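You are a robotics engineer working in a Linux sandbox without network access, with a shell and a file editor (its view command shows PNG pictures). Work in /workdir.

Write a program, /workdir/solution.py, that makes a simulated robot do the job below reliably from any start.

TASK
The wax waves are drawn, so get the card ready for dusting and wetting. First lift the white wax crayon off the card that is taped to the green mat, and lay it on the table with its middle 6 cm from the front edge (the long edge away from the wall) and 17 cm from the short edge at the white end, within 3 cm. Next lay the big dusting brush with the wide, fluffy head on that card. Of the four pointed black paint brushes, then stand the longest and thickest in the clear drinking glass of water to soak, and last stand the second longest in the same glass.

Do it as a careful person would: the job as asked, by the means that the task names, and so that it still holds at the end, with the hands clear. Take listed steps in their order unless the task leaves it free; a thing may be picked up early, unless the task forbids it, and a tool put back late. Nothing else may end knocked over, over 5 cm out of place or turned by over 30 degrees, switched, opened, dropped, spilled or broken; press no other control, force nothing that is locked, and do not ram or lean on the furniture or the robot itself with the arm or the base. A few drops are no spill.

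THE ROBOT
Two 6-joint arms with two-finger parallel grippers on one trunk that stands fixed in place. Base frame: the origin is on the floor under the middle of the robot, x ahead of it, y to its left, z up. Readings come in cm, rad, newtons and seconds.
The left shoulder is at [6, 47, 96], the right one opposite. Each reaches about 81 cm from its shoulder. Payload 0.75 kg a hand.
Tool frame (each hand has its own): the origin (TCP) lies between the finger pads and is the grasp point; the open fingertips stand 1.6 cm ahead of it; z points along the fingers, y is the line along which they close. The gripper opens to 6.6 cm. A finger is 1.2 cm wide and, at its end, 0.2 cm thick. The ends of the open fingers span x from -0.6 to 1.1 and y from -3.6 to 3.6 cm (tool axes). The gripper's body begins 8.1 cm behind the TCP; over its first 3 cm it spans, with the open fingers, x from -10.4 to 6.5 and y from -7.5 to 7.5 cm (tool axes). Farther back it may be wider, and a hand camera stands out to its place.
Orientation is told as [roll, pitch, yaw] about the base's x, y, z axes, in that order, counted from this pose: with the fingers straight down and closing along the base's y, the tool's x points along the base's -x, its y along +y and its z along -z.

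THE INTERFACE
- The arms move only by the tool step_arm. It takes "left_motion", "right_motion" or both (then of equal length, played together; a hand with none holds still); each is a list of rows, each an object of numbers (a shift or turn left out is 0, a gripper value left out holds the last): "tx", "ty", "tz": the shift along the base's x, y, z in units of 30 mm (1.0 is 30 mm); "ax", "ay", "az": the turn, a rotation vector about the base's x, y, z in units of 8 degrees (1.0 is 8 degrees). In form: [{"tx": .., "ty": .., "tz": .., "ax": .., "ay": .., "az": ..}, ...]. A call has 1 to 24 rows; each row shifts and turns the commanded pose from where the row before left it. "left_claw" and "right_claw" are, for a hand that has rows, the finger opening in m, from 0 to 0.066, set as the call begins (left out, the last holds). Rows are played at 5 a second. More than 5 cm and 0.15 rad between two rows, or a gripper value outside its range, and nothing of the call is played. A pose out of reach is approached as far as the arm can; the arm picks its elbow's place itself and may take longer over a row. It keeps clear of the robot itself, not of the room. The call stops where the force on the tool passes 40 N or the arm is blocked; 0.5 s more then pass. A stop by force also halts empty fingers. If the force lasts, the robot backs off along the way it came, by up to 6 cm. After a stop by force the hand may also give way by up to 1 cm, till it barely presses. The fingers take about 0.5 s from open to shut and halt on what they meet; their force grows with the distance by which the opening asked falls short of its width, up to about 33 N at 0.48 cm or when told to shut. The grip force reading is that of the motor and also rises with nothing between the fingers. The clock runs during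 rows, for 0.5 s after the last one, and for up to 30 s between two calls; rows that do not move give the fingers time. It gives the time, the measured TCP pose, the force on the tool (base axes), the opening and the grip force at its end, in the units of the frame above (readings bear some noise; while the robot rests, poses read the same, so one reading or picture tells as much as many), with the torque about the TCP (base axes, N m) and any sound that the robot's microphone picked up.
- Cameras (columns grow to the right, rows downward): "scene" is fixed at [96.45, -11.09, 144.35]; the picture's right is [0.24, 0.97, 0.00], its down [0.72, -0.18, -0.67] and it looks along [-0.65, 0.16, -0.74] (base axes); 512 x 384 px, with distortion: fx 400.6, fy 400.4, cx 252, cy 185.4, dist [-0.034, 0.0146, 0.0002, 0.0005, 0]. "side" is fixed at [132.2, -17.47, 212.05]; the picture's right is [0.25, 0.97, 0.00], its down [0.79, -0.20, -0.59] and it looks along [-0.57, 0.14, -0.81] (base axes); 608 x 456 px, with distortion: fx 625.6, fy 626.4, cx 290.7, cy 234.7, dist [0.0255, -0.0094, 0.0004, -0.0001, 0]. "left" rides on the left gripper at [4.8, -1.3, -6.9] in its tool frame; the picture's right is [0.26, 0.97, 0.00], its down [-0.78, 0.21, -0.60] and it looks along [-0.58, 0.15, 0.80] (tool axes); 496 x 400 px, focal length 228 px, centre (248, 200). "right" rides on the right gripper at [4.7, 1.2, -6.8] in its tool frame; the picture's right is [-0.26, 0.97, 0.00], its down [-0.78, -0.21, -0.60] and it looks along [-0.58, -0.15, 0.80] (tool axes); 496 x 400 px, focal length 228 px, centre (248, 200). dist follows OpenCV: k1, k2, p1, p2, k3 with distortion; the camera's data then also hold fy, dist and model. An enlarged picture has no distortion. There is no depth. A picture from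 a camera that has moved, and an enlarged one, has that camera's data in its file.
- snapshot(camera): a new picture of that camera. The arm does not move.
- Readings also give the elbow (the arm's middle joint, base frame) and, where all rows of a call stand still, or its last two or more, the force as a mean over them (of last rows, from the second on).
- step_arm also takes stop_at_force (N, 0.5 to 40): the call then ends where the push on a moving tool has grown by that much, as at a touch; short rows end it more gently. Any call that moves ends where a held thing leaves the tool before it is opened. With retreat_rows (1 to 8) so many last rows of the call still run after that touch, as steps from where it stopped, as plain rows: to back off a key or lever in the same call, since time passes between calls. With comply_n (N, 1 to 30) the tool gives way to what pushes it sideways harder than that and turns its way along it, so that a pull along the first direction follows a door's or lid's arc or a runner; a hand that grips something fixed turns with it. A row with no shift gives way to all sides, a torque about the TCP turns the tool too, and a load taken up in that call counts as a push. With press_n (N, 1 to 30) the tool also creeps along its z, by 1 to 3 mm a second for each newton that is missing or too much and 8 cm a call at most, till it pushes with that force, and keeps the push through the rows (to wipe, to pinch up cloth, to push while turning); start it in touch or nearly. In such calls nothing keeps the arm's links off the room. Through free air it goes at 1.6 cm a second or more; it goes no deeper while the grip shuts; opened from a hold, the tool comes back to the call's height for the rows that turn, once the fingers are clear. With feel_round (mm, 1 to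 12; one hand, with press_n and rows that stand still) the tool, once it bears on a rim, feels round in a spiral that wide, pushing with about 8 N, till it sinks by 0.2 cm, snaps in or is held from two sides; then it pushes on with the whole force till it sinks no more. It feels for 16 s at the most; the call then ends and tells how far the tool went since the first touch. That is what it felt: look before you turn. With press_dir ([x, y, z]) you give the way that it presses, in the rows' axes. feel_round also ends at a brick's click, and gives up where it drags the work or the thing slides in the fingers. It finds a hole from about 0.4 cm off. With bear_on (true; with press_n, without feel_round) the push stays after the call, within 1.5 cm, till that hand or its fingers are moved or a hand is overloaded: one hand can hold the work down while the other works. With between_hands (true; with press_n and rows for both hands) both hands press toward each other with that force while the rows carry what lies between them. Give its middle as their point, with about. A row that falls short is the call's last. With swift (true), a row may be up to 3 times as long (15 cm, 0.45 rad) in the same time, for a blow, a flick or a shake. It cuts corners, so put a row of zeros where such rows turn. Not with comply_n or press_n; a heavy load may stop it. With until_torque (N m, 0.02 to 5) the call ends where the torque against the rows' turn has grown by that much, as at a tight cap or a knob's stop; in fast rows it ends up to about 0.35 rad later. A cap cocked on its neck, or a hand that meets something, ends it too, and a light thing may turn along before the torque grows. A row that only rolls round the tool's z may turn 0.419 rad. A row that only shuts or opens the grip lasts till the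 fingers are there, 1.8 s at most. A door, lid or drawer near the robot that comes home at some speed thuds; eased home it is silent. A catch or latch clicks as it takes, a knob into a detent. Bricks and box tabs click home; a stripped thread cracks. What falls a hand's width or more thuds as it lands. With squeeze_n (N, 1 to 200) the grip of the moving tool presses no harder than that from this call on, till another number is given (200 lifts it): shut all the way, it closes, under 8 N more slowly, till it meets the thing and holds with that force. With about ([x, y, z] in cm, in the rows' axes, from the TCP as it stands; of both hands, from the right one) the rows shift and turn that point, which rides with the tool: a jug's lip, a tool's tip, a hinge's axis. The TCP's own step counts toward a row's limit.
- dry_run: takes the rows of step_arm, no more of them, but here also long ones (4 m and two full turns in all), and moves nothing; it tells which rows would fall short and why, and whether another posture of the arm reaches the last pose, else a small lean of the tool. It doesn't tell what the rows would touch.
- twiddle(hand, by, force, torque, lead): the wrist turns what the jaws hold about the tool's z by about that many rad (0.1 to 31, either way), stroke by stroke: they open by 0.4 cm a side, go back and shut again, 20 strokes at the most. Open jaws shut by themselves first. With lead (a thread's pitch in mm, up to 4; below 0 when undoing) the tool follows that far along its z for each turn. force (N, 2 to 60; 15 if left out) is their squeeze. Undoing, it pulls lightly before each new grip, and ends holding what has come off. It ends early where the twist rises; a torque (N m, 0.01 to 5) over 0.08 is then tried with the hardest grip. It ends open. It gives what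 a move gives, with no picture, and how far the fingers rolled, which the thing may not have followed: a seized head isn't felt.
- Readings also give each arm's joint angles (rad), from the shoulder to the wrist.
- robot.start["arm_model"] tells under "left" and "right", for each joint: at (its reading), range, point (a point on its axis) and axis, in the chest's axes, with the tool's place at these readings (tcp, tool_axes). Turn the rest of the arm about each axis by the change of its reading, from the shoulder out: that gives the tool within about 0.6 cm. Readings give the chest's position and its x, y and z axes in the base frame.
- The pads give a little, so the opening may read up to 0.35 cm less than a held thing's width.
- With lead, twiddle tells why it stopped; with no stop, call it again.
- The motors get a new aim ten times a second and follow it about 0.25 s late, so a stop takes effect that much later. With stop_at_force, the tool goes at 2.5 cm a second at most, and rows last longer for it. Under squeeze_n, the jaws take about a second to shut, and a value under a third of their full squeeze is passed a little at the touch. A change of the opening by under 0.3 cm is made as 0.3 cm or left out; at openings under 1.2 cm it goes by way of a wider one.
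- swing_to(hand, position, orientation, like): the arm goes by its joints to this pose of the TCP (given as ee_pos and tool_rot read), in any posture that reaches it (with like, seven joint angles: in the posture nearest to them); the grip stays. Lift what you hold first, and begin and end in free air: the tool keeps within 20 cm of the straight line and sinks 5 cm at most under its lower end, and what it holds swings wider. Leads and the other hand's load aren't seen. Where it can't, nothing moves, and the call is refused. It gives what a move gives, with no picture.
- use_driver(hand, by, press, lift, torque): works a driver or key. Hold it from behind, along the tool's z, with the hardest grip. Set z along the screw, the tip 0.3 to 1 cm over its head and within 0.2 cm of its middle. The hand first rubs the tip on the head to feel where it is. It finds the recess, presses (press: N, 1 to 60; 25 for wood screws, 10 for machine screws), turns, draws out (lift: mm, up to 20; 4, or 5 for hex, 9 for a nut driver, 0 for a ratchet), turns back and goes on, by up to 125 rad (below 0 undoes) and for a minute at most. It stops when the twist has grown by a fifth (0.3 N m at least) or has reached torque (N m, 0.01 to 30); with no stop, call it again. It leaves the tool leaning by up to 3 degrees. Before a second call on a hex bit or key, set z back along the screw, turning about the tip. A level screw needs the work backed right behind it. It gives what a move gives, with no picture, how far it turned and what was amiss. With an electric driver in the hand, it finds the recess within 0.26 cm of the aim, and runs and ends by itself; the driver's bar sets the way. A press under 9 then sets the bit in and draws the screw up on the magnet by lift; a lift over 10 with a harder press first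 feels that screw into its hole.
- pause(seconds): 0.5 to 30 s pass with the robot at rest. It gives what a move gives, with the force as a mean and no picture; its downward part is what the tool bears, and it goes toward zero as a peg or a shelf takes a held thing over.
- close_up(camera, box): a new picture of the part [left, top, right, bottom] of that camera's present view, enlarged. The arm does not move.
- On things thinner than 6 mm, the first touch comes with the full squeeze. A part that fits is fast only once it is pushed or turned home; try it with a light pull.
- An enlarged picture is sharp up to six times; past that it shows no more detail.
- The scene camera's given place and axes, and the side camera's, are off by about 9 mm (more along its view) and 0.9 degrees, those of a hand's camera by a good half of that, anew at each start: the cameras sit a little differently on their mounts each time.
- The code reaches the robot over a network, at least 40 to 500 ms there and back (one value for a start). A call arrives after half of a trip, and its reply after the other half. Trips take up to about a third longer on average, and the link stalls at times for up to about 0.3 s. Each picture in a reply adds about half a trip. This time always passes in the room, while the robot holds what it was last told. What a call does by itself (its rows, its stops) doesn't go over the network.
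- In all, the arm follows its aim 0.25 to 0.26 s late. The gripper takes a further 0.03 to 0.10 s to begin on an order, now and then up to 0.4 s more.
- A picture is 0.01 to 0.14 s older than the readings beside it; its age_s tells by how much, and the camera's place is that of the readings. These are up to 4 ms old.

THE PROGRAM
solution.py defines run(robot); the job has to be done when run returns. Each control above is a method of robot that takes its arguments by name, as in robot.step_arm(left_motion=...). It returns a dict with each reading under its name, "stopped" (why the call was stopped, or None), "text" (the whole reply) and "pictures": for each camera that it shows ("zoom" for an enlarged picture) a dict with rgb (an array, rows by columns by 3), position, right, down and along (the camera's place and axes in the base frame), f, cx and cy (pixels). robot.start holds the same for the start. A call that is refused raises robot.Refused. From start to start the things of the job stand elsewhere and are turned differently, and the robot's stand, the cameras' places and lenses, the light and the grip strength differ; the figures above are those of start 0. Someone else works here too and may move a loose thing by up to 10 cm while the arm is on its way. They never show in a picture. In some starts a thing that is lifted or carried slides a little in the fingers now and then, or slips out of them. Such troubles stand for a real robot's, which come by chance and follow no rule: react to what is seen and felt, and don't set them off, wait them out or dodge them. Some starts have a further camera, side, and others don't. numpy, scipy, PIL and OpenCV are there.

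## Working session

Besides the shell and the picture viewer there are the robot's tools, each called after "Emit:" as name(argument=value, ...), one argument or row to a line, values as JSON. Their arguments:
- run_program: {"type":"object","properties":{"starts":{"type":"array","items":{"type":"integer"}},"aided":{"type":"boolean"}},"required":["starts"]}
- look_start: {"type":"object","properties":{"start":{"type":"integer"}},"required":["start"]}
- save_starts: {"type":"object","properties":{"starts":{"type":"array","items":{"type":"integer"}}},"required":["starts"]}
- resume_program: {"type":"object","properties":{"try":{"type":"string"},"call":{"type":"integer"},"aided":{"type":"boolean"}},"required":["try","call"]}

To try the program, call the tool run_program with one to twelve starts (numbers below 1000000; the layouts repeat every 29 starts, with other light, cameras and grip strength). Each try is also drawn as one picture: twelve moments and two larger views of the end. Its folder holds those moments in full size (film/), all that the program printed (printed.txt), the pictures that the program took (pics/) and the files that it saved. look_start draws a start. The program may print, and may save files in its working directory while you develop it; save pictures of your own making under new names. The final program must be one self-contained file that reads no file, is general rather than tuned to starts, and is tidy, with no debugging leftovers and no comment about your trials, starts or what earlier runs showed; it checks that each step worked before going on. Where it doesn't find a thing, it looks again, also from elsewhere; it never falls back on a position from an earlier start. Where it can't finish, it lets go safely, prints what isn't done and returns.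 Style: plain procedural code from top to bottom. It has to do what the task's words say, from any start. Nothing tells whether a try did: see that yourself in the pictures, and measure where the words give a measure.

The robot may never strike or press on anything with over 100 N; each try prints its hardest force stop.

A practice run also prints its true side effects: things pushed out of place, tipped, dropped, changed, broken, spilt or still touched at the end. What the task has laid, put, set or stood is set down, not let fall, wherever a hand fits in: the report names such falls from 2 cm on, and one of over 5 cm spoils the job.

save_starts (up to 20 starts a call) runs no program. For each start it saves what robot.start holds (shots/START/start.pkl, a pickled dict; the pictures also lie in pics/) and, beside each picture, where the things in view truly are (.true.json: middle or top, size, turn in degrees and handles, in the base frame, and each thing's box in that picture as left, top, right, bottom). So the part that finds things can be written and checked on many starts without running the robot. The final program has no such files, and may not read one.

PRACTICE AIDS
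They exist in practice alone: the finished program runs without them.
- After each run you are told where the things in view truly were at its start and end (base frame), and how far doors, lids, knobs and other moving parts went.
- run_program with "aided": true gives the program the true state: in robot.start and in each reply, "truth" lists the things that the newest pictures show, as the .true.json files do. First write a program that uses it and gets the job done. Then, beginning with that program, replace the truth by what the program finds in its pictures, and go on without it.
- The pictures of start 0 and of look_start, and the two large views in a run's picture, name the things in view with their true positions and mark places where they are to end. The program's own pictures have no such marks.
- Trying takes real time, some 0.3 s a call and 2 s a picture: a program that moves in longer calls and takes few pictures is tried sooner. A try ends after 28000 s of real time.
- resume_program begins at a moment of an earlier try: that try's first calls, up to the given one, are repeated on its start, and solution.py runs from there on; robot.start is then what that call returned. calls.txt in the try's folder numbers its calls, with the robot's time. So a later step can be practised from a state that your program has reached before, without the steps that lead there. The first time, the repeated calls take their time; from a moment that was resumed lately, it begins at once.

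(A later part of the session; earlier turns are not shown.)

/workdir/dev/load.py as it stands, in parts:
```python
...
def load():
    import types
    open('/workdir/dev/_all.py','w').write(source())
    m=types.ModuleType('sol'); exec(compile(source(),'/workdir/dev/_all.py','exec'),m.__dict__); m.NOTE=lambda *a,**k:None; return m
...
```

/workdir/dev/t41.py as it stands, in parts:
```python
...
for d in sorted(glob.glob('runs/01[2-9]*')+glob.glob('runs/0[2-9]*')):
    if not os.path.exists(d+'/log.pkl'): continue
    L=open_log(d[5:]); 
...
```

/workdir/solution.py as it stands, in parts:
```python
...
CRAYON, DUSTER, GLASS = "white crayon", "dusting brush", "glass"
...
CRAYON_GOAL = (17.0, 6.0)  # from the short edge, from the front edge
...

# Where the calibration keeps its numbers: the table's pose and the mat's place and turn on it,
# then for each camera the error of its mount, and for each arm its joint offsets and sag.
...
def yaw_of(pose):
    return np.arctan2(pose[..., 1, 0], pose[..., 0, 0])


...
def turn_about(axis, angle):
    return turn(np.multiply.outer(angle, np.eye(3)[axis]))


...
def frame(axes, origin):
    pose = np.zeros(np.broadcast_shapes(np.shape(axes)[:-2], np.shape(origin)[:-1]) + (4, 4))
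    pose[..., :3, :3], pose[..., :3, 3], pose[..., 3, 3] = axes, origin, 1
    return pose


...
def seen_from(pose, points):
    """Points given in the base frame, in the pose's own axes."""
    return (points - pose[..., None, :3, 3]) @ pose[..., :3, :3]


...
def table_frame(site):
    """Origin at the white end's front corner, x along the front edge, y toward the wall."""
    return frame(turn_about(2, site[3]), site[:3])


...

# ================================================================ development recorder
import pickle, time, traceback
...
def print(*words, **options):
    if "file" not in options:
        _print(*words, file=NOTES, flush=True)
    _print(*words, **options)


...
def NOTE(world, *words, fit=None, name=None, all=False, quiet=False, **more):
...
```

View /workdir/runs/027_start100/film.png

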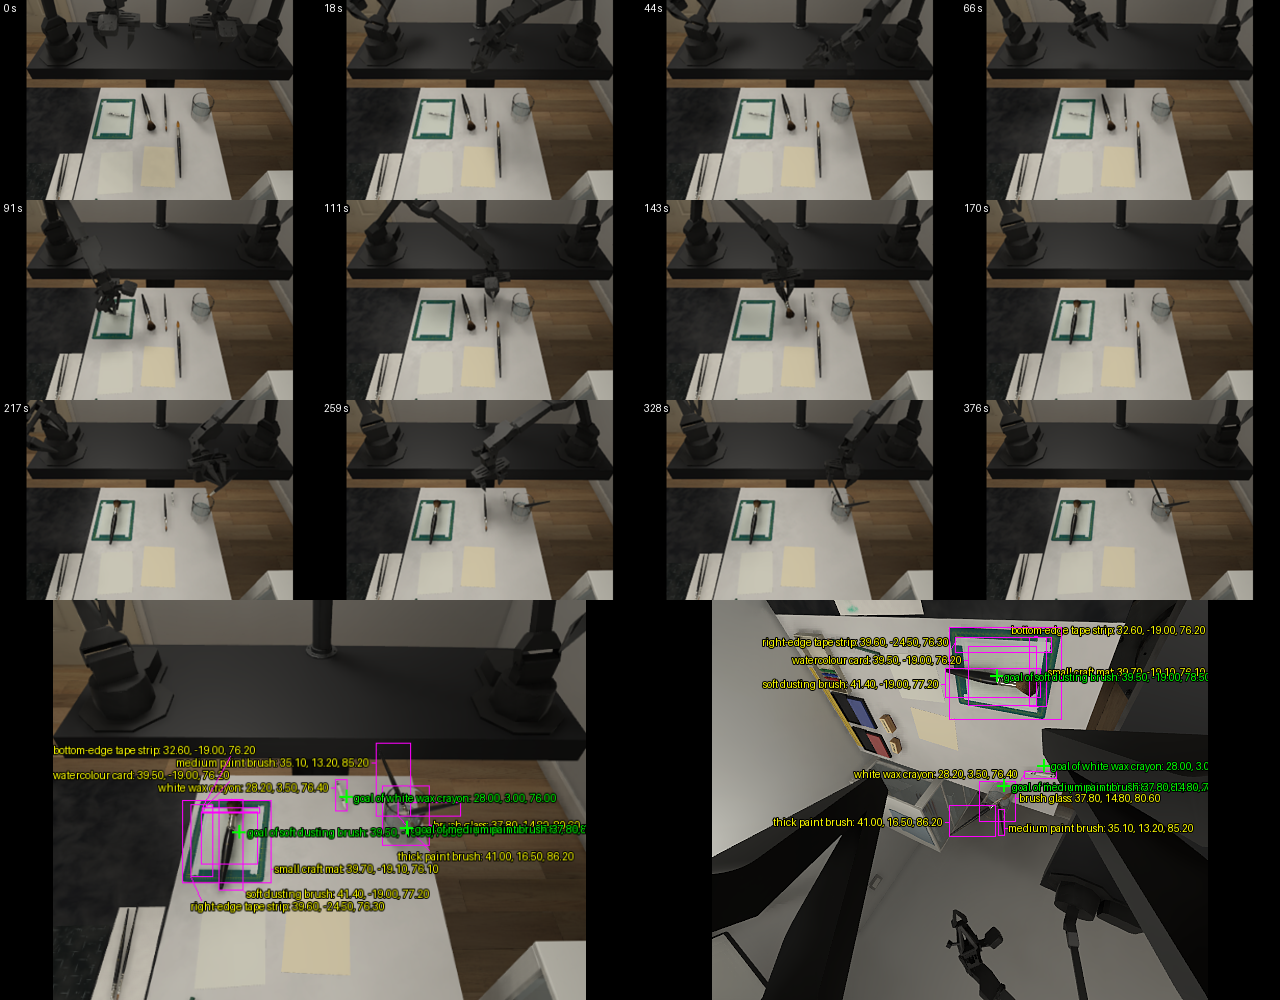

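```bash
cd /workdir && for s in 100 101 102 103; do echo "== $s"; cut -c1-170 runs/027_start$s/notes.txt | grep -v "^      " | head -70; done; ls runs/027_start100
```

```text
== 100
[7 v2 18s]   calibrate left 32 48 1.5
[25 v8 66s]   calibrate right 34 45 0.4
[33 v13 76s]   search scene glass q 1.05 shown 1.00 at [37.51 14.83 75.84] way [1. 0. 0.]
[34 v14 76s]   search scene dusting brush q 0.99 shown 1.00 at [35.73 -6.79 76.84] way [0.97 0.23 0.05]
[35 v15 76s]   search scene longest paint  q 0.90 shown 1.00 at [51.65  5.1  76.39] way [-1.    0.04  0.  ]
[36 v16 76s]   search scene second longest q 0.93 shown 1.00 at [35.65  0.67 76.26] way [ 1.   -0.01  0.01]
[37 v17 76s]   search scene white crayon q 1.02 shown 1.00 at [ 37.53 -18.87  76.46] way [0.18 0.98 0.  ]
[37 v17 76s] round set()
[37 v17 76s] plan white crayon right 0.0 [10.  0.  0.] 0.15
[40 v19 86s] own white crayon q 0.80 shown 1.00 at [ 37.56 -18.49  76.46] way [0.19 0.98 0.  ]
[50 v21 98s] shut right off [0.12 0.27 0.25] 0.74 0.8 25.1
[53 v22 104s] mat 0.75 1.0
[59 v25 110s] release white crayon q 0.00 shown 0.00 at [28.49  4.37 76.61] way [ 1.   -0.    0.01]
[67 v28 122s] round set()
[67 v28 122s] plan dusting brush right -0.5 [ 10.   0. 180.] 0.06
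[70 v30 127s] own dusting brush q 1.00 shown 0.76 at [36.16 -6.86 76.88] way [0.97 0.25 0.05]
[80 v32 140s] shut right off [0.09 0.12 0.27] 1.79 1.9 18.7
[90 v36 157s] release dusting brush q 0.00 shown 0.00 at [ 41.25 -19.27  77.32] way [-1.    0.01  0.04]
[98 v39 170s] round set()
[98 v39 170s] plan longest paint brush left -2.5 [-20.   8.   0.] 3.23
[103 v41 185s] own longest paint  q 0.92 shown 0.83 at [51.45  4.9  76.42] way [-1.    0.03  0.  ]
[113 v43 196s] shut left off [ 0.22 -0.18  0.39] 0.99 1.04 20.2
[121 v48 207s] mat 0.0 0.0
[121 v48 207s] hold 0.5 -0.02 1.43 longest paint  q 0.00 shown 0.00 at [43.03 17.11 98.85] way [-0.44 -0.23 -0.87]
[121 v48 207s] assumed longest paint  q 0.00 shown 0.00 at [43.27 17.24 99.26] way [-0.43 -0.22 -0.88]
[127 v53 212s] mat 0.0 0.0
[127 v53 212s] hold -0.5 -0.06 1.57 longest paint  q 0.00 shown 0.00 at [41.89 19.05 98.5 ] way [-0.4  -0.38 -0.84]
[127 v53 212s] assumed longest paint  q 0.00 shown 0.00 at [41.81 18.91 98.01] way [-0.35 -0.35 -0.87]
[133 v58 218s] mat 0.0 0.0
[133 v58 218s] hold 0.5 0.06 1.48 longest paint  q 0.00 shown 0.00 at [43.36 16.25 97.33] way [-0.44 -0.12 -0.89]
[133 v58 218s] assumed longest paint  q 0.00 shown 0.00 at [43.5  16.29 97.83] way [-0.49 -0.13 -0.86]
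[143 v64 228s] release longest paint  q 0.00 shown 0.00 at [40.6  16.44 86.96] way [-0.43 -0.24 -0.87]
[155 v68 250s]   standing left longest paint  q 0.74 shown 1.00 at [40.89 16.3  86.03] way [-0.53 -0.28 -0.8 ]
[156 v68 253s] round set()
[156 v68 253s] plan second longest paint brush left -2.0 [ 10.   0. 180.] 0.58
[160 v70 261s]   follow left white crayon q -1.04 shown 1.00 at [26.82  4.56 76.29] way [ 1.   -0.05  0.  ]
[160 v70 261s]   search scene white crayon none
[160 v70 261s]   search left white crayon none
[160 v70 261s] own second longest q 0.98 shown 0.88 at [35.63  0.69 76.29] way [ 1.   -0.01  0.01]
[170 v72 275s] shut left off [ 0.12 -0.17  0.25] 0.72 0.77 27.4
[176 v75 285s]   follow scene white crayon q -1.03 shown 1.00 at [27.67  4.14 76.3 ] way [ 1.   -0.06  0.  ]
[176 v75 285s]   follow right white crayon q -1.22 shown 1.00 at [27.97  3.94 76.3 ] way [ 1.   -0.01 -0.  ]
[176 v75 285s]   search scene white crayon none
[176 v75 285s]   search left white crayon none
[177 v76 285s]   search right white crayon q 0.99 shown 1.00 at [28.01 13.17 76.3 ] way [-1. -0.  0.]
[177 v76 285s] changed set() ['glass', 'white crayon', 'dusting brush', 'longest paint brush'] [0.14 8.87 0.03 0.14 0.02]
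[179 v78 285s] mat 0.0 0.0
[179 v78 285s] hold 0.75 0.02 1.16 second longest q 0.00 shown 0.00 at [33.59 12.13 97.09] way [ 0.29  0.35 -0.89]
[179 v78 285s] assumed second longest q 0.00 shown 0.00 at [33.36 11.83 97.74] way [ 0.29  0.34 -0.89]
[184 v81 292s]   follow scene white crayon q 0.04 shown 1.00 at [29.72 13.79 76.31] way [-1.    0.09 -0.  ]
[188 v84 296s]   follow scene white crayon q 0.09 shown 1.00 at [29.76 13.8  76.32] way [-1.   0.1 -0. ]
[189 v84 299s] release second longest q 0.00 shown 0.00 at [34.77 13.99 86.29] way [ 0.31  0.31 -0.9 ]
[198 v87 311s]   follow scene white crayon q 0.05 shown 1.00 at [29.75 13.79 76.32] way [-0.99  0.1  -0.  ]
[200 v88 317s]   standing left longest paint  q 0.58 shown 1.00 at [40.65 16.37 86.03] way [-0.53 -0.28 -0.8 ]
[200 v88 317s]   standing left second longest q 0.45 shown 1.00 at [35.1  12.7  84.98] way [ 0.41  0.45 -0.79]
[201 v88 323s] round set()
[201 v88 323s] plan white crayon left -1.0 [-10.   8. 180.] 1.39
[204 v90 328s]   calibrate left 21 47 0.48
[204 v90 328s]   follow scene white crayon q -0.12 shown 1.00 at [27.74 12.81 76.32] way [-1.    0.07  0.  ]
[204 v90 328s] own white crayon q 0.86 shown 1.00 at [28.25 13.39 76.32] way [-1.   -0.01  0.  ]
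[214 v92 341s] shut left off [ 0.18 -0.18  0.22] 0.74 0.8 22.8
[223 v96 354s] release white crayon q 0.00 shown 0.00 at [27.97  3.   76.58] way [-0.99 -0.17 -0.01]
[234 v100 372s]   standing left longest paint  q 0.56 shown 1.00 at [40.64 16.36 86.03] way [-0.53 -0.28 -0.8 ]
[234 v100 372s]   standing left second longest q 0.47 shown 1.00 at [35.24 12.55 84.95] way [ 0.44  0.42 -0.79]
[235 v100 376s] round set()
Done: lay the white crayon near the table's front edge.
Done: lay the dusting brush on the card.
Done: stand the longest paint brush in the glass.
Done: stand the second longest paint brush in the glass.
cpu 38.8 pictures 100 MB 504
== 101
[17 v6 46s]   calibrate right 26 48 2.63
[20 v7 55s]   calibrate right 37 48 1.03
[22 v8 58s]   calibrate right 30 48 1.0
[26 v9 71s]   calibrate right 38 48 1.67
[33 v13 87s]   search scene glass q 0.99 shown 1.00 at [37.51 10.21 75.64] way [1. 0. 0.]
[34 v14 87s]   search scene dusting brush q 0.93 shown 1.00 at [35.05 -7.85 76.64] way [-1.   -0.04  0.05]
[35 v15 87s]   search scene longest paint  q 0.96 shown 1.00 at [56.92  9.63 76.19] way [-0.88  0.47 -0.  ]
[36 v16 87s]   search scene second longest q 0.97 shown 1.00 at [35.79 -0.26 76.06] way [ 0.99 -0.16  0.01]
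[37 v17 87s]   search scene white crayon q 0.96 shown 1.00 at [ 38.22 -18.33  76.26] way [0.18 0.98 0.  ]
[37 v17 87s] round set()
[37 v17 87s] plan white crayon right 0.0 [10.  0.  0.] 0.12
[41 v19 103s] own white crayon q 0.86 shown 1.00 at [ 38.16 -18.1   76.31] way [0.18 0.98 0.  ]
[51 v21 116s] shut right off [0.07 0.17 0.26] 0.74 0.8 24.9
[61 v25 132s] release white crayon q 0.00 shown 0.00 at [28.82  4.6  76.51] way [ 0.98 -0.18  0.01]
[69 v28 146s] round set()
[69 v28 146s] plan dusting brush right -0.5 [-10.   0.   0.] 0.1
[72 v30 151s] own dusting brush q 0.92 shown 0.76 at [34.55 -8.05 76.76] way [-1.   -0.02  0.05]
[82 v32 165s] shut right off [0.14 0.09 0.26] 1.78 1.9 19.2
[86 v34 170s]   follow left second longest q 0.24 shown 1.00 at [36.5  -0.3  76.14] way [ 0.99 -0.17  0.01]
[86 v34 170s]   search scene second longest none
[86 v34 170s]   search left second longest none
[91 v36 178s] release dusting brush q 0.00 shown 0.00 at [ 41.33 -19.03  77.17] way [-1.    0.    0.05]
[99 v39 190s] round set()
[99 v39 190s] plan longest paint brush left -1.0 [-20.   0. 180.] 3.64
[103 v41 199s] own longest paint  q 0.96 shown 0.86 at [57.04  9.94 76.3 ] way [-0.87  0.48 -0.  ]
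[113 v43 212s] shut left off [ 0.15 -0.16  0.06] 1.01 1.13 19.6
[121 v48 222s] mat 0.0 0.0
[121 v48 222s] hold 0.75 0.02 1.68 longest paint  q 0.00 shown 0.00 at [43.5  11.51 98.15] way [-0.47 -0.1  -0.88]
[121 v48 222s] assumed longest paint  q 0.00 shown 0.00 at [43.86 11.58 98.8 ] way [-0.45 -0.09 -0.89]
[128 v53 230s] mat 0.0 0.0
[128 v53 230s] hold -0.25 -0.01 1.75 longest paint  q 0.00 shown 0.00 at [39.25 15.46 98.6 ] way [-0.2  -0.36 -0.91]
[128 v53 230s] assumed longest paint  q 0.00 shown 0.00 at [39.18 15.36 98.38] way [-0.21 -0.37 -0.91]
[138 v59 242s] release longest paint  q 0.00 shown 0.00 at [37.97 13.66 87.43] way [-0.22 -0.38 -0.9 ]
[150 v63 266s]   standing left longest paint  q 0.69 shown 1.00 at [39.34 13.51 85.87] way [-0.34 -0.49 -0.8 ]
[151 v63 271s] round set()
[151 v63 271s] plan second longest paint brush right -2.0 [ 10.   8. 180.] 1.16
[154 v65 275s] own second longest q 0.88 shown 0.88 at [35.72 -0.45 76.17] way [ 0.98 -0.17  0.01]
[164 v67 289s] shut right off [0.07 0.18 0.4 ] 0.73 0.77 25.3
[172 v72 298s] mat 0.0 0.0
[172 v72 298s] hold 0.0 -0.03 1.13 second longest q 0.00 shown 0.00 at [32.87 10.46 97.03] way [ 0.41 -0.12 -0.91]
[172 v72 298s] assumed second longest q 0.00 shown 0.00 at [32.88 10.37 97.05] way [ 0.41 -0.15 -0.9 ]
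[182 v78 310s] release second longest q 0.00 shown 0.00 at [34.81  9.56 86.25] way [ 0.42 -0.11 -0.9 ]
[193 v82 328s]   standing left longest paint  q 0.55 shown 1.00 at [38.07 13.99 86.12] way [-0.22 -0.52 -0.82]
[193 v82 328s]   standing left second longest q 0.71 shown 1.00 at [34.78 10.95 84.87] way [ 0.52 -0.28 -0.8 ]
[194 v82 333s] round set()
Done: lay the white crayon near the table's front edge.
Done: lay the dusting brush on the card.
Done: stand the longest paint brush in the glass.
Done: stand the second longest paint brush in the glass.
cpu 29.8 pictures 82 MB 502
== 102
[6 v2 15s]   calibrate left 36 48 2.1
[31 v12 78s]   search scene glass q 0.95 shown 1.00 at [36.03 15.2  75.86] way [1. 0. 0.]
[32 v13 78s]   search scene dusting brush q 0.94 shown 1.00 at [49.09 -1.42 76.87] way [0.7  0.71 0.05]
[33 v14 78s]   search scene longest paint  q 0.70 shown 1.00 at [52.81 15.08 76.41] way [ 0.71 -0.7   0.  ]
[34 v15 78s]   search scene second longest q 0.87 shown 1.00 at [45.74  4.18 76.28] way [-0.7  -0.72  0.01]
[35 v16 78s]   search scene white crayon q 1.00 shown 1.00 at [60.92 -7.2  76.48] way [-0.58  0.82  0.  ]
[35 v16 78s] round set()
[35 v16 78s] plan white crayon right -1.0 [ 10. -26.   0.] 9.05
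[38 v18 87s] own white crayon q 0.79 shown 1.00 at [60.73 -7.03 76.48] way [-0.58  0.82  0.  ]
[47 v20 98s] shut right off [0.14 0.16 0.11] 0.76 0.8 22.2
[56 v24 112s] release white crayon q 0.00 shown 0.00 at [38.43  1.5  76.52] way [0.77 0.64 0.  ]
[64 v27 122s] round set()
[64 v27 122s] plan dusting brush right -3.5 [20.  0.  0.] 1.8
[67 v29 127s] own dusting brush q 0.77 shown 1.00 at [50.42 -0.13 76.94] way [0.69 0.72 0.05]
[77 v31 139s] shut right off [0.13 0.14 0.27] 1.6 1.68 18.9
[86 v35 150s] release dusting brush q 0.00 shown 0.00 at [60.55 -8.23 77.36] way [0.7  0.71 0.06]
[94 v38 160s] round set()
[94 v38 160s] plan longest paint brush left -2.5 [10.  0.  0.] 0.37
[97 v40 165s] own longest paint  q 0.85 shown 0.86 at [52.93 15.2  76.39] way [ 0.72 -0.69 -0.  ]
[107 v42 176s] shut left off [ 0.27 -0.1   0.15] 0.98 1.04 19.5
[115 v47 185s] mat 0.0 0.0
[115 v47 185s] hold 0.25 0.0 1.5 longest paint  q 0.00 shown 0.00 at [30.71 14.18 98.63] way [ 0.49  0.17 -0.86]
[115 v47 185s] assumed longest paint  q 0.00 shown 0.00 at [30.58 14.14 98.84] way [ 0.49  0.17 -0.86]
[125 v53 195s] release longest paint  q 0.00 shown 0.00 at [32.57 14.81 87.  ] way [ 0.47  0.13 -0.87]
[136 v57 209s]   standing left longest paint  q 0.75 shown 1.00 at [32.45 14.61 86.06] way [ 0.58  0.17 -0.8 ]
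[137 v57 213s] round set()
[137 v57 213s] plan second longest paint brush left -2.0 [10.  8.  0.] 2.02
[141 v59 220s] own second longest q 0.89 shown 0.88 at [45.17  4.14 76.26] way [-0.7  -0.72  0.01]
[151 v61 233s] shut left off [ 0.17 -0.15  0.21] 0.72 0.77 23.0
[160 v66 246s] mat 0.0 0.0
[160 v66 246s] hold 0.75 0.02 1.41 second longest q 0.00 shown 0.00 at [31.35 15.53 97.96] way [ 0.39  0.12 -0.91]
[160 v66 246s] assumed second longest q 0.00 shown 0.00 at [31.07 15.47 98.65] way [ 0.4   0.13 -0.91]
[170 v72 256s] release second longest q 0.00 shown 0.00 at [33.01 16.34 86.69] way [ 0.42  0.11 -0.9 ]
[181 v76 269s]   standing left longest paint  q 0.58 shown 1.00 at [32.43 16.46 86.18] way [ 0.59  0.01 -0.81]
[181 v76 269s]   standing left second longest q 0.19 shown 1.00 at [33.59 13.91 85.01] way [ 0.54  0.28 -0.79]
[185 v78 274s]   search scene second longest none
[185 v78 274s]   search left second longest none
[189 v79 286s]   standing left longest paint  q 0.59 shown 1.00 at [32.51 14.39 86.06] way [ 0.56  0.21 -0.8 ]
[189 v79 286s]   standing left second longest q 0.58 shown 1.00 at [32.97 15.22 84.98] way [ 0.61  0.09 -0.79]
[190 v79 290s] round set()
Done: lay the white crayon near the table's front edge.
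Done: lay the dusting brush on the card.
Done: stand the longest paint brush in the glass.
Done: stand the second longest paint brush in the glass.
cpu 27.2 pictures 79 MB 404
== 103
[31 v13 82s]   search scene glass q 0.81 shown 1.00 at [33.93 10.54 75.77] way [1. 0. 0.]
[32 v14 82s]   search scene dusting brush q 0.90 shown 1.00 at [50.61 -0.12 76.75] way [0.63 0.77 0.05]
[33 v15 82s]   search scene longest paint  q 0.90 shown 1.00 at [53.27 14.06 76.32] way [ 0.7  -0.71  0.  ]
[34 v16 82s]   search scene second longest q 0.92 shown 1.00 at [41.34  3.35 76.19] way [0.42 0.91 0.01]
[35 v17 82s]   search scene white crayon q 0.96 shown 1.00 at [60.87 -8.04 76.39] way [-0.55  0.83  0.  ]
[35 v17 82s] round set()
[35 v17 82s] plan white crayon right -1.0 [ 10. -26.   0.] 8.27
[38 v19 96s] own white crayon q 0.71 shown 1.00 at [60.73 -8.02 76.36] way [-0.55  0.83  0.  ]
[47 v21 112s] shut right off [0.24 0.21 0.22] 0.74 0.8 20.8
[56 v25 128s] release white crayon q 0.00 shown 0.00 at [37.3   1.09 76.45] way [0.34 0.94 0.  ]
[64 v28 141s] round set()
[64 v28 141s] plan dusting brush right -3.5 [28.  0.  0.] 2.84
[67 v30 149s] own dusting brush q 0.68 shown 1.00 at [50.93  0.39 76.76] way [0.63 0.78 0.05]
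[72 v32 157s]   follow right dusting brush q 0.53 shown 1.00 at [51.85  1.35 76.82] way [0.62 0.79 0.05]
[72 v32 157s]   search scene dusting brush none
[73 v33 157s]   refused right dusting brush q 0.72 shown 1.00 at [51.98  1.52 76.77] way [0.62 0.79 0.05]
[73 v33 157s]   search right dusting brush none
[78 v33 169s] shut right off [0.14 0.23 0.22] 1.67 1.68 19.0
[82 v35 175s]   follow left second longest q 0.06 shown 1.00 at [41.34  3.88 76.18] way [0.4  0.92 0.01]
[82 v35 175s]   follow left white crayon q 0.20 shown 1.00 at [37.16  0.81 76.17] way [ 0.36  0.93 -0.  ]
[82 v35 175s]   search scene second longest none
[82 v35 175s]   search scene white crayon none
[82 v35 175s]   search left second longest none
[83 v36 175s]   refused left white crayon q -0.42 shown 1.00 at [60.15  9.23 76.17] way [ 0.25 -0.97  0.  ]
[83 v36 175s]   search left white crayon none
[88 v38 188s] release dusting brush q 0.00 shown 0.00 at [60.98 -8.95 77.19] way [0.71 0.7  0.06]
[97 v41 202s] round set()
[97 v41 202s] plan longest paint brush left -2.5 [20.  0.  0.] 0.5
[101 v43 211s] own longest paint  q 0.80 shown 0.89 at [53.75 14.   76.28] way [ 0.7  -0.72  0.  ]
[111 v45 228s] shut left off [ 0.14 -0.05  0.19] 0.99 1.04 20.5
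[117 v48 240s]   follow left white crayon q 0.49 shown 1.00 at [37.14  0.86 76.14] way [0.4  0.92 0.  ]
[119 v50 240s] mat 0.0 0.0
[119 v50 240s] hold 0.0 0.0 1.75 longest paint  q 0.00 shown 0.00 at [34.12 16.28 98.52] way [-0.04 -0.49 -0.87]
[119 v50 240s] assumed longest paint  q 0.00 shown 0.00 at [34.12 16.28 98.52] way [-0.04 -0.49 -0.87]
[124 v53 248s]   follow left white crayon q 0.27 shown 1.00 at [37.11  0.44 76.14] way [ 0.41  0.91 -0.  ]
[129 v56 258s] release longest paint  q 0.00 shown 0.00 at [33.95 14.04 87.03] way [ 0.   -0.5  -0.87]
[140 v60 278s]   standing left longest paint  q 0.59 shown 1.00 at [34.06 14.12 85.96] way [-0.02 -0.6  -0.8 ]
[141 v60 282s] round set()
[141 v60 282s] plan second longest paint brush right -3.5 [20.  8.  0.] 2.66
[144 v62 287s] own second longest q 0.93 shown 1.00 at [41.53  3.48 76.14] way [0.42 0.91 0.01]
[154 v64 305s] shut right off [0.13 0.2  0.38] 0.68 0.68 22.7
[163 v69 318s] mat 0.0 0.0
[163 v69 318s] hold -0.75 0.02 1.38 second longest q 0.00 shown 0.00 at [36.82  6.12 98.2 ] way [-0.33  0.27 -0.9 ]
[163 v69 318s] assumed second longest q 0.00 shown 0.00 at [36.5   6.33 97.55] way [-0.35  0.27 -0.9 ]
[173 v75 337s] release second longest q 0.00 shown 0.00 at [34.97  7.56 86.29] way [-0.31  0.31 -0.9 ]
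[182 v78 352s]   follow scene glass q 0.55 shown 1.00 at [33.84 10.46 75.77] way [1. 0. 0.]
[184 v79 357s]   standing left longest paint  q 0.51 shown 1.00 at [34.24 14.11 85.96] way [-0.02 -0.6  -0.8 ]
[184 v79 357s]   standing left second longest q 0.55 shown 1.00 at [35.58  7.63 85.14] way [-0.44  0.37 -0.82]
[185 v79 362s] round set()
Done: lay the white crayon near the table's front edge.
Done: lay the dusting brush on the card.
Done: stand the longest paint brush in the glass.
Done: stand the second longest paint brush in the glass.
cpu 33.2 pictures 79 MB 477
calls.txt
film
film.png
log.pkl
notes.txt
pics
printed.txt
solution.py
```

Emit:
run_program(
  starts=[104,105,106,107],
)

```text
start 104: the program ran to its end; ended at 288 s after 183 calls; force stops 0; side effects: none; picture: runs/028_start104/film.png
truly, at the start (base frame, cm): white wax crayon middle [37.9, -17.8, 76.7], turned 79.0 degrees; front of the craft table top [35.5, -55.0, 76.0], turned -90.0 degrees; soft dusting brush middle [31.1, -7.0, 77.0], turned -162.0 degrees; watercolour card middle [38.8, -18.9, 76.2], turned -90.0 degrees; thick paint brush middle [50.3, 6.1, 76.6], turned 86.0 degrees; brush glass top [38.7, 14.3, 77.2], turned 6.0 degrees; medium paint brush middle [34.2, 3.7, 76.4], turned -24.0 degrees; brush glass middle [38.7, 14.3, 80.6], turned 6.0 degrees; right-edge tape strip middle [38.9, -24.4, 76.3], turned -180.0 degrees; small craft mat middle [39.0, -19.0, 76.1], turned -90.0 degrees; bottom-edge tape strip middle [31.8, -18.9, 76.2], turned -90.0 degrees; left-edge tape strip middle [39.0, -13.5, 76.3], turned 180.0 degrees; top-edge tape strip middle [45.7, -18.9, 76.2], turned -90.0 degrees; practice card middle [61.0, -16.0, 76.0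], turned -86.0 degrees; fine paint brush middle [62.2, -32.7, 76.3], turned 4.0 degrees; thin paint brush middle [64.2, -33.5, 76.4], turned 7.0 degrees
truly, at the end (base frame, cm): white wax crayon middle [28.2, 2.3, 76.4], turned -40.0 degrees; front of the craft table top [35.5, -55.0, 76.0], turned -90.0 degrees; soft dusting brush middle [41.4, -19.0, 77.2], turned 179.0 degrees; watercolour card middle [39.5, -19.4, 76.2], turned -90.0 degrees; thick paint brush middle [41.8, 16.2, 86.1], turned -148.0 degrees; brush glass top [38.7, 14.3, 77.2], turned 6.0 degrees; medium paint brush middle [36.1, 12.6, 85.2], turned 49.0 degrees; brush glass middle [38.7, 14.3, 80.6], turned 6.0 degrees; right-edge tape strip middle [39.6, -24.8, 76.3], turned -180.0 degrees; bottom-edge tape strip middle [32.5, -19.3, 76.2], turned -90.0 degrees; small craft mat middle [39.7, -19.5, 76.1], turned -90.0 degrees
Done: lay the white crayon near the table's front edge.
Done: lay the dusting brush on the card.
Done: stand the longest paint brush in the glass.
Done: stand the second longest paint brush in the glass.
cpu 27.9 pictures 76 MB 503

start 105: the program ran to its end; ended at 347 s after 185 calls; force stops 0; side effects: none; picture: runs/028_start105/film.png
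truly, at the start (base frame, cm): white wax crayon middle [60.6, -7.0, 76.7], turned 124.0 degrees; front of the craft table top [85.2, -35.0, 76.0], turned -45.0 degrees; soft dusting brush middle [49.5, -1.4, 77.0], turned 45.0 degrees; watercolour card middle [62.0, -7.2, 76.2], turned -45.0 degrees; thick paint brush middle [54.7, 15.3, 76.6], turned 133.0 degrees; medium paint brush middle [46.0, 5.0, 76.4], turned 45.0 degrees; bottom-edge tape strip middle [57.1, -12.0, 76.2], turned -45.0 degrees; left-edge tape strip middle [58.3, -3.2, 76.3], turned -135.0 degrees; brush glass middle [43.1, 13.6, 80.6], turned -88.0 degrees; small craft mat middle [62.2, -7.1, 76.1], turned -45.0 degrees; right-edge tape strip middle [66.0, -10.9, 76.3], turned -134.0 degrees; top-edge tape strip middle [66.9, -2.3, 76.2], turned -45.0 degrees
truly, at the end (base frame, cm): white wax crayon middle [38.6, 2.5, 76.4], turned 39.0 degrees; front of the craft table top [85.2, -35.0, 76.0], turned -45.0 degrees; soft dusting brush middle [60.3, -9.2, 77.3], turned 44.0 degrees; watercolour card middle [61.7, -7.3, 76.2], turned -45.0 degrees; thick paint brush middle [45.1, 16.6, 86.2], turned -122.0 degrees; brush glass top [43.1, 13.6, 77.2], turned -88.0 degrees; medium paint brush middle [40.0, 13.0, 85.3], turned -11.0 degrees; brush glass middle [43.1, 13.6, 80.6], turned -88.0 degrees
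Done: lay the white crayon near the table's front edge.
Done: lay the dusting brush on the card.
Done: stand the longest paint brush in the glass.
Done: stand the second longest paint brush in the glass.
cpu 29.7 pictures 77 MB 439

start 106: the program ran to its end; ended at 294 s after 182 calls; force stops 0; side effects: none; picture: runs/028_start106/film.png
truly, at the start (base frame, cm): white wax crayon middle [60.6, -7.0, 76.7], turned 124.0 degrees; front of the craft table top [85.2, -35.0, 76.0], turned -45.0 degrees; soft dusting brush middle [50.1, -3.8, 77.0], turned 49.0 degrees; watercolour card middle [62.0, -7.1, 76.2], turned -45.0 degrees; thick paint brush middle [53.1, 14.8, 76.6], turned -45.0 degrees; brush glass top [40.1, 15.1, 77.2], turned 84.0 degrees; medium paint brush middle [43.7, 1.7, 76.4], turned 44.0 degrees; brush glass middle [40.1, 15.1, 80.6], turned 84.0 degrees; bottom-edge tape strip middle [57.1, -12.0, 76.2], turned -45.0 degrees; left-edge tape strip middle [58.3, -3.2, 76.3], turned -135.0 degrees; flat greeting card middle [64.3, 19.1, 76.0], turned -48.0 degrees; small craft mat middle [62.2, -7.0, 76.1], turned -45.0 degrees; right-edge tape strip middle [66.0, -10.9, 76.3], turned -134.0 degrees
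truly, at the end (base frame, cm): white wax crayon middle [39.4, 2.5, 76.4], turned 41.0 degrees; front of the craft table top [85.2, -35.0, 76.0], turned -45.0 degrees; soft dusting brush middle [59.4, -9.5, 77.3], turned 47.0 degrees; watercolour card middle [60.9, -7.7, 76.2], turned -45.0 degrees; thick paint brush middle [42.8, 17.5, 86.2], turned -133.0 degrees; brush glass top [40.1, 15.1, 77.2], turned 84.0 degrees; medium paint brush middle [37.0, 14.5, 85.4], turned -12.0 degrees; brush glass middle [40.1, 15.1, 80.6], turned 84.0 degrees; wiping cloth middle [41.8, 67.0, 88.3], its own corners [[27.4, 67.3, 88.3], [41.0, 53.0, 88.3], [55.5, 66.5, 88.4], [41.9, 80.9, 88.3]], 100% lying open
Done: lay the white crayon near the table's front edge.
Done: lay the dusting brush on the card.
Done: stand the longest paint brush in the glass.
Done: stand the second longest paint brush in the glass.
cpu 30.6 pictures 78 MB 435

start 107: the program ran to its end; ended at 327 s after 184 calls; force stops 0; side effects: none; picture: runs/028_start107/film.png
truly, at the start (base frame, cm): white wax crayon middle [37.9, -17.8, 76.7], turned 79.0 degrees; front of the craft table top [35.5, -55.0, 76.0], turned -90.0 degrees; soft dusting brush middle [31.0, -5.1, 77.0], turned 0.0 degrees; watercolour card middle [38.8, -18.9, 76.2], turned -90.0 degrees; thick paint brush middle [48.9, 5.8, 76.6], turned -94.0 degrees; brush glass top [35.8, 12.2, 77.2], turned 66.0 degrees; medium paint brush middle [35.6, -0.4, 76.4], turned -3.0 degrees; brush glass middle [35.8, 12.2, 80.6], turned 66.0 degrees; bottom-edge tape strip middle [31.8, -18.9, 76.2], turned -90.0 degrees; left-edge tape strip middle [39.0, -13.5, 76.3], turned 180.0 degrees; small craft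 mat middle [39.0, -19.0, 76.1], turned -90.0 degrees; right-edge tape strip middle [38.9, -24.4, 76.3], turned -180.0 degrees; top-edge tape strip middle [45.7, -18.9, 76.2], turned -90.0 degrees; flat greeting card middle [59.0, -2.0, 76.0], turned -93.0 degrees; practice card middle [61.0, -16.0, 76.0], turned -86.0 degrees
truly, at the end (base frame, cm): white wax crayon middle [29.0, 3.7, 76.4], turned -10.0 degrees; front of the craft table top [35.5, -55.0, 76.0], turned -90.0 degrees; soft dusting brush middle [38.3, -19.3, 77.2], turned -1.0 degrees; watercolour card middle [39.6, -19.2, 76.2], turned -90.0 degrees; thick paint brush middle [37.1, 15.6, 86.2], turned -109.0 degrees; brush glass top [35.8, 12.2, 77.2], turned 66.0 degrees; medium paint brush middle [35.7, 9.1, 85.2], turned 103.0 degrees; brush glass middle [35.8, 12.2, 80.6], turned 66.0 degrees; bottom-edge tape strip middle [32.7, -19.2, 76.2], turned -90.0 degrees; right-edge tape strip middle [39.8, -24.7, 76.3], turned -179.0 degrees; small craft mat middle [39.8, -19.3, 76.1], turned -90.0 degrees
Done: lay the white crayon near the table's front edge.
Done: lay the dusting brush on the card.
Done: stand the longest paint brush in the glass.
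Done: stand the second longest paint brush in the glass.
cpu 29.0 pictures 76 MB 399
```

Emit:
run_program(
  starts=[108,109,110,111],
)

```text
start 108: the program ran to its end; ended at 311 s after 183 calls; force stops 0; side effects: none; picture: runs/029_start108/film.png
truly, at the start (base frame, cm): white wax crayon middle [60.6, -7.0, 76.7], turned 124.0 degrees; front of the craft table top [85.2, -35.0, 76.0], turned -45.0 degrees; soft dusting brush middle [48.9, -1.1, 77.0], turned 38.0 degrees; watercolour card middle [62.0, -7.2, 76.2], turned -45.0 degrees; thick paint brush middle [53.1, 14.8, 76.6], turned -45.0 degrees; brush glass top [38.0, 18.9, 77.2], turned -142.0 degrees; medium paint brush middle [39.2, 2.4, 76.4], turned 41.0 degrees; brush glass middle [38.0, 18.9, 80.6], turned -142.0 degrees; bottom-edge tape strip middle [57.1, -12.0, 76.2], turned -45.0 degrees; left-edge tape strip middle [58.3, -3.2, 76.3], turned -135.0 degrees; small craft mat middle [62.2, -7.1, 76.1], turned -45.0 degrees; flat greeting card middle [64.3, 19.1, 76.0], turned -48.0 degrees; right-edge tape strip middle [66.0, -10.9, 76.3], turned -134.0 degrees
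truly, at the end (base frame, cm): white wax crayon middle [41.0, 0.5, 76.4], turned 41.0 degrees; front of the craft table top [85.2, -35.0, 76.0], turned -45.0 degrees; soft dusting brush middle [60.3, -8.9, 77.3], turned 45.0 degrees; watercolour card middle [61.9, -7.2, 76.2], turned -45.0 degrees; thick paint brush middle [41.0, 21.0, 86.2], turned -148.0 degrees; brush glass top [38.0, 18.9, 77.2], turned -142.0 degrees; medium paint brush middle [35.7, 16.7, 85.3], turned 64.0 degrees; wiping cloth middle [41.8, 67.0, 88.3], its own corners [[27.5, 67.3, 88.3], [41.0, 52.9, 88.3], [55.5, 66.5, 88.4], [42.0, 80.9, 88.3]], 100% lying open; brush glass middle [38.0, 18.9, 80.6], turned -142.0 degrees
Done: lay the white crayon near the table's front edge.
Done: lay the dusting brush on the card.
Done: stand the longest paint brush in the glass.
Done: stand the second longest paint brush in the glass.
cpu 44.0 pictures 76 MB 426

start 109: the program ran to its end; ended at 313 s after 185 calls; force stops 0; side effects: none; picture: runs/029_start109/film.png
truly, at the start (base frame, cm): white wax crayon middle [37.9, -17.8, 76.7], turned 79.0 degrees; front of the craft table top [35.5, -55.0, 76.0], turned -90.0 degrees; soft dusting brush middle [34.0, -6.0, 77.0], turned 0.0 degrees; watercolour card middle [38.8, -18.9, 76.2], turned -90.0 degrees; thick paint brush middle [49.4, 3.9, 76.6], turned -87.0 degrees; brush glass top [30.5, 14.5, 77.2], turned -122.0 degrees; medium paint brush middle [43.1, 7.6, 76.4], turned -83.0 degrees; brush glass middle [30.5, 14.5, 80.6], turned -122.0 degrees; bottom-edge tape strip middle [31.8, -18.9, 76.2], turned -90.0 degrees; right-edge tape strip middle [38.9, -24.4, 76.3], turned -180.0 degrees; small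 craft mat middle [39.0, -19.0, 76.1], turned -90.0 degrees; left-edge tape strip middle [39.0, -13.5, 76.3], turned 180.0 degrees; top-edge tape strip middle [45.7, -18.9, 76.2], turned -90.0 degrees; practice card middle [61.0, -16.0, 76.0], turned -86.0 degrees; fine paint brush middle [62.2, -32.7, 76.3], turned 4.0 degrees; flat greeting card middle [59.0, -2.0, 76.0], turned -93.0 degrees
truly, at the end (base frame, cm): white wax crayon middle [28.5, 2.7, 76.4], turned -40.0 degrees; front of the craft table top [35.5, -55.0, 76.0], turned -90.0 degrees; soft dusting brush middle [38.2, -19.4, 77.2], turned 0.0 degrees; watercolour card middle [39.2, -19.2, 76.2], turned -90.0 degrees; thick paint brush middle [26.9, 13.8, 86.2], turned 11.0 degrees; brush glass top [30.5, 14.5, 77.2], turned -122.0 degrees; medium paint brush middle [27.5, 15.2, 85.3], turned 7.0 degrees; brush glass middle [30.5, 14.5, 80.6], turned -122.0 degrees; bottom-edge tape strip middle [32.2, -19.1, 76.2], turned -90.0 degrees; right-edge tape strip middle [39.3, -24.6, 76.3], turned -179.0 degrees; small craft mat middle [39.4, -19.2, 76.1], turned -90.0 degrees
Done: lay the white crayon near the table's front edge.
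Done: lay the dusting brush on the card.
Done: stand the longest paint brush in the glass.
Done: stand the second longest paint brush in the glass.
cpu 37.1 pictures 76 MB 468

start 110: the program ran to its end; ended at 345 s after 184 calls; force stops 0; side effects: none; picture: runs/029_start110/film.png
truly, at the start (base frame, cm): white wax crayon middle [60.6, -7.0, 76.7], turned 124.0 degrees; front of the craft table top [85.2, -35.0, 76.0], turned -45.0 degrees; soft dusting brush middle [49.9, 0.0, 77.0], turned -130.0 degrees; watercolour card middle [62.0, -7.2, 76.2], turned -45.0 degrees; thick paint brush middle [48.9, 26.8, 76.6], turned -109.0 degrees; brush glass top [34.9, 13.1, 77.2], turned 101.0 degrees; medium paint brush middle [42.5, 2.7, 76.4], turned 31.0 degrees; brush glass middle [34.9, 13.1, 80.6], turned 101.0 degrees; flat greeting card middle [64.3, 19.1, 76.0], turned -48.0 degrees; bottom-edge tape strip middle [57.1, -12.0, 76.2], turned -45.0 degrees; hello stamp middle [70.0, 38.9, 77.3], turned -57.0 degrees; left-edge tape strip middle [58.3, -3.2, 76.3], turned -135.0 degrees; small craft mat middle [62.2, -7.1, 76.1], turned -45.0 degrees; thanks stamp middle [75.7, 31.8, 77.3], turned -37.0 degrees; wiping cloth middle [41.8, 67.0, 88.3], its own corners [[27.5, 67.3, 88.3], [41.0, 52.9, 88.3], [55.5, 66.5, 88.4], [42.0, 80.9, 88.3]], 100% lying open; right-edge tape strip middle [66.0, -10.9, 76.3], turned -134.0 degrees
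truly, at the end (base frame, cm): white wax crayon middle [38.6, 3.0, 76.4], turned 30.0 degrees; soft dusting brush middle [62.3, -6.8, 77.2], turned -134.0 degrees; watercolour card middle [61.1, -7.7, 76.2], turned -45.0 degrees; thick paint brush middle [36.9, 16.1, 86.2], turned -123.0 degrees; brush glass top [34.9, 13.1, 77.2], turned 101.0 degrees; medium paint brush middle [31.9, 11.9, 85.2], turned 5.0 degrees; brush glass middle [34.9, 13.1, 80.6], turned 101.0 degrees; wiping cloth middle [41.8, 67.0, 88.3], its own corners [[27.5, 67.3, 88.3], [41.0, 52.9, 88.3], [55.5, 66.5, 88.4], [42.0, 80.9, 88.3]], 100% lying open
Done: lay the white crayon near the table's front edge.
Done: lay the dusting brush on the card.
Done: stand the longest paint brush in the glass.
Done: stand the second longest paint brush in the glass.
cpu 37.1 pictures 77 MB 506

start 111: the program ran to its end; ended at 323 s after 190 calls; force stops 0; side effects: none; picture: runs/029_start111/film.png
truly, at the start (base frame, cm): white wax crayon middle [37.9, -17.8, 76.7], turned 79.0 degrees; soft dusting brush middle [29.7, -5.0, 77.0], turned -5.0 degrees; watercolour card middle [38.8, -18.9, 76.2], turned -90.0 degrees; thick paint brush middle [48.0, 2.9, 76.6], turned -90.0 degrees; brush glass top [29.8, 15.8, 77.2], turned 16.0 degrees; medium paint brush middle [29.4, 4.3, 76.4], turned -2.0 degrees; small craft mat middle [39.0, -19.0, 76.1], turned -90.0 degrees; left-edge tape strip middle [39.0, -13.5, 76.3], turned 180.0 degrees; bottom-edge tape strip middle [31.8, -18.9, 76.2], turned -90.0 degrees; right-edge tape strip middle [38.9, -24.4, 76.3], turned -180.0 degrees; top-edge tape strip middle [45.7, -18.9, 76.2], turned -90.0 degrees; brush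 glass middle [29.8, 15.8, 80.6], turned 16.0 degrees; practice card middle [61.0, -16.0, 76.0], turned -86.0 degrees; flat greeting card middle [59.0, -2.0, 76.0], turned -93.0 degrees; fine paint brush middle [62.2, -32.7, 76.3], turned 4.0 degrees; thin paint brush middle [64.2, -33.5, 76.4], turned 7.0 degrees
truly, at the end (base frame, cm): white wax crayon middle [28.2, 1.1, 76.4], turned -1.0 degrees; soft dusting brush middle [38.4, -18.8, 77.2], turned 0.0 degrees; watercolour card middle [39.5, -18.8, 76.2], turned -90.0 degrees; thick paint brush middle [31.7, 18.9, 86.2], turned -122.0 degrees; brush glass top [29.8, 15.8, 77.2], turned 16.0 degrees; medium paint brush middle [29.8, 12.6, 85.2], turned 109.0 degrees; brush glass middle [29.8, 15.8, 80.6], turned 16.0 degrees; bottom-edge tape strip middle [32.5, -18.8, 76.2], turned -90.0 degrees; right-edge tape strip middle [39.6, -24.3, 76.3], turned -179.0 degrees; small craft mat middle [39.7, -18.9, 76.1], turned -90.0 degrees
Done: lay the white crayon near the table's front edge.
Done: lay the dusting brush on the card.
Done: stand the longest paint brush in the glass.
Done: stand the second longest paint brush in the glass.
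cpu 40.8 pictures 79 MB 451
```

```bash
cd /workdir && cat > dev/t50.py <<'E'
import sys,pickle,glob
import numpy as np
from types import SimpleNamespace
src=open('solution.py').read().split('# ================================================================ development')[0]
exec(src.replace('NOTE(','(lambda *a,**k:0)('))
np.set_printoptions(suppress=True,precision=2,linewidth=200)
truth={100:(28.2,3.5),101:(28.5,3.7),102:(39.1,2.3),103:(37.4,2.0),104:(28.2,2.3),105:(38.6,2.5),106:(39.4,2.5),107:(29.0,3.7),108:(41.0,0.5),109:(28.5,2.7),110:(38.6,3.0),111:(28.2,1.1)}
for s,t in truth.items():
    run=glob.glob('runs/*_start%d'%s)[-1]
    L=pickle.load(open(run+'/log.pkl','rb'))
    A=t[0]<33
    T=frame(turn_about(2,np.radians(-90 if A else -45)),(22,20,76) if A else (22.63,8.485,76))
    tt=seen_from(T,np.array([[t[0],t[1],76.]]))[0][:2]-CRAYON_GOAL
    out=[]
    seen=False
    for v in L['views']:
        if v['load'] is not None and v['load'].name==CRAYON: seen=True
        elif seen and CRAYON in v['things']:
            p=np.linalg.inv(table_frame(v['calibration']))@v['things'][CRAYON]
            o=np.r_[p[:2,3]-CRAYON_GOAL,np.degrees(yaw_of(p))]
            if not out or np.abs(o-out[-1])[:2].max()>0.25: out.append(o)
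    print(s,'true',tt,round(np.linalg.norm(tt),2),'| believed',*out[:3],'...',out[-1])
E
export OPENBLAS_NUM_THREADS=1; python dev/t50.py
```

```text
100 true [-0.5  0.2] 0.54 | believed [-1.48  0.66 90.24] [-1.41  0.13 91.06] [-10.24   0.08 -89.48] ... [ -0.35  -0.87 -79.76]
101 true [-0.7  0.5] 0.86 | believed [-1.43  0.59 79.92] [-1.03 -0.31 79.18] [-0.66 -0.3  78.76] ... [-0.66 -0.3  78.76]
102 true [-0.98  1.27] 1.61 | believed [-0.57  0.42 83.82] [-0.96  0.15 83.93] ... [-0.96  0.15 83.93]
103 true [-1.97 -0.14] 1.98 | believed [ -1.66  -0.59 115.72] [ -1.84  -0.32 116.28] ... [ -1.84  -0.32 116.28]
104 true [0.7 0.2] 0.73 | believed [ 0.61 -0.18 50.15] [ 0.25 -0.31 49.52] ... [ 0.25 -0.31 49.52]
105 true [-1.48  1.06] 1.82 | believed [ -1.51   0.14 -95.63] ... [ -1.51   0.14 -95.63]
106 true [-0.91  1.63] 1.86 | believed [-0.89  0.7  85.26] ... [-0.89  0.7  85.26]
107 true [-0.7  1. ] 1.22 | believed [  -0.72    0.32 -100.27] [  -0.73    0.59 -100.86] ... [  -0.73    0.59 -100.86]
108 true [1.64 1.34] 2.12 | believed [ 1.75  0.05 85.28] [ 1.57  0.59 85.82] [ 1.41  1.05 84.56] ... [ 1.63  0.53 85.9 ]
109 true [0.3 0.5] 0.58 | believed [  -0.1     0.12 -130.44] [  -0.24   -0.18 -131.23] ... [  -0.24   -0.18 -131.23]
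110 true [-1.83  1.41] 2.31 | believed [  -1.74    0.81 -104.98] [  -1.9     0.54 -104.48] ... [  -1.9     0.54 -104.48]
111 true [1.9 0.2] 1.91 | believed [  1.75   0.05 -90.48] [  1.85  -0.79 -90.33] [  2.24  -0.58 -89.03] ... [  1.85  -0.75 -90.11]
```

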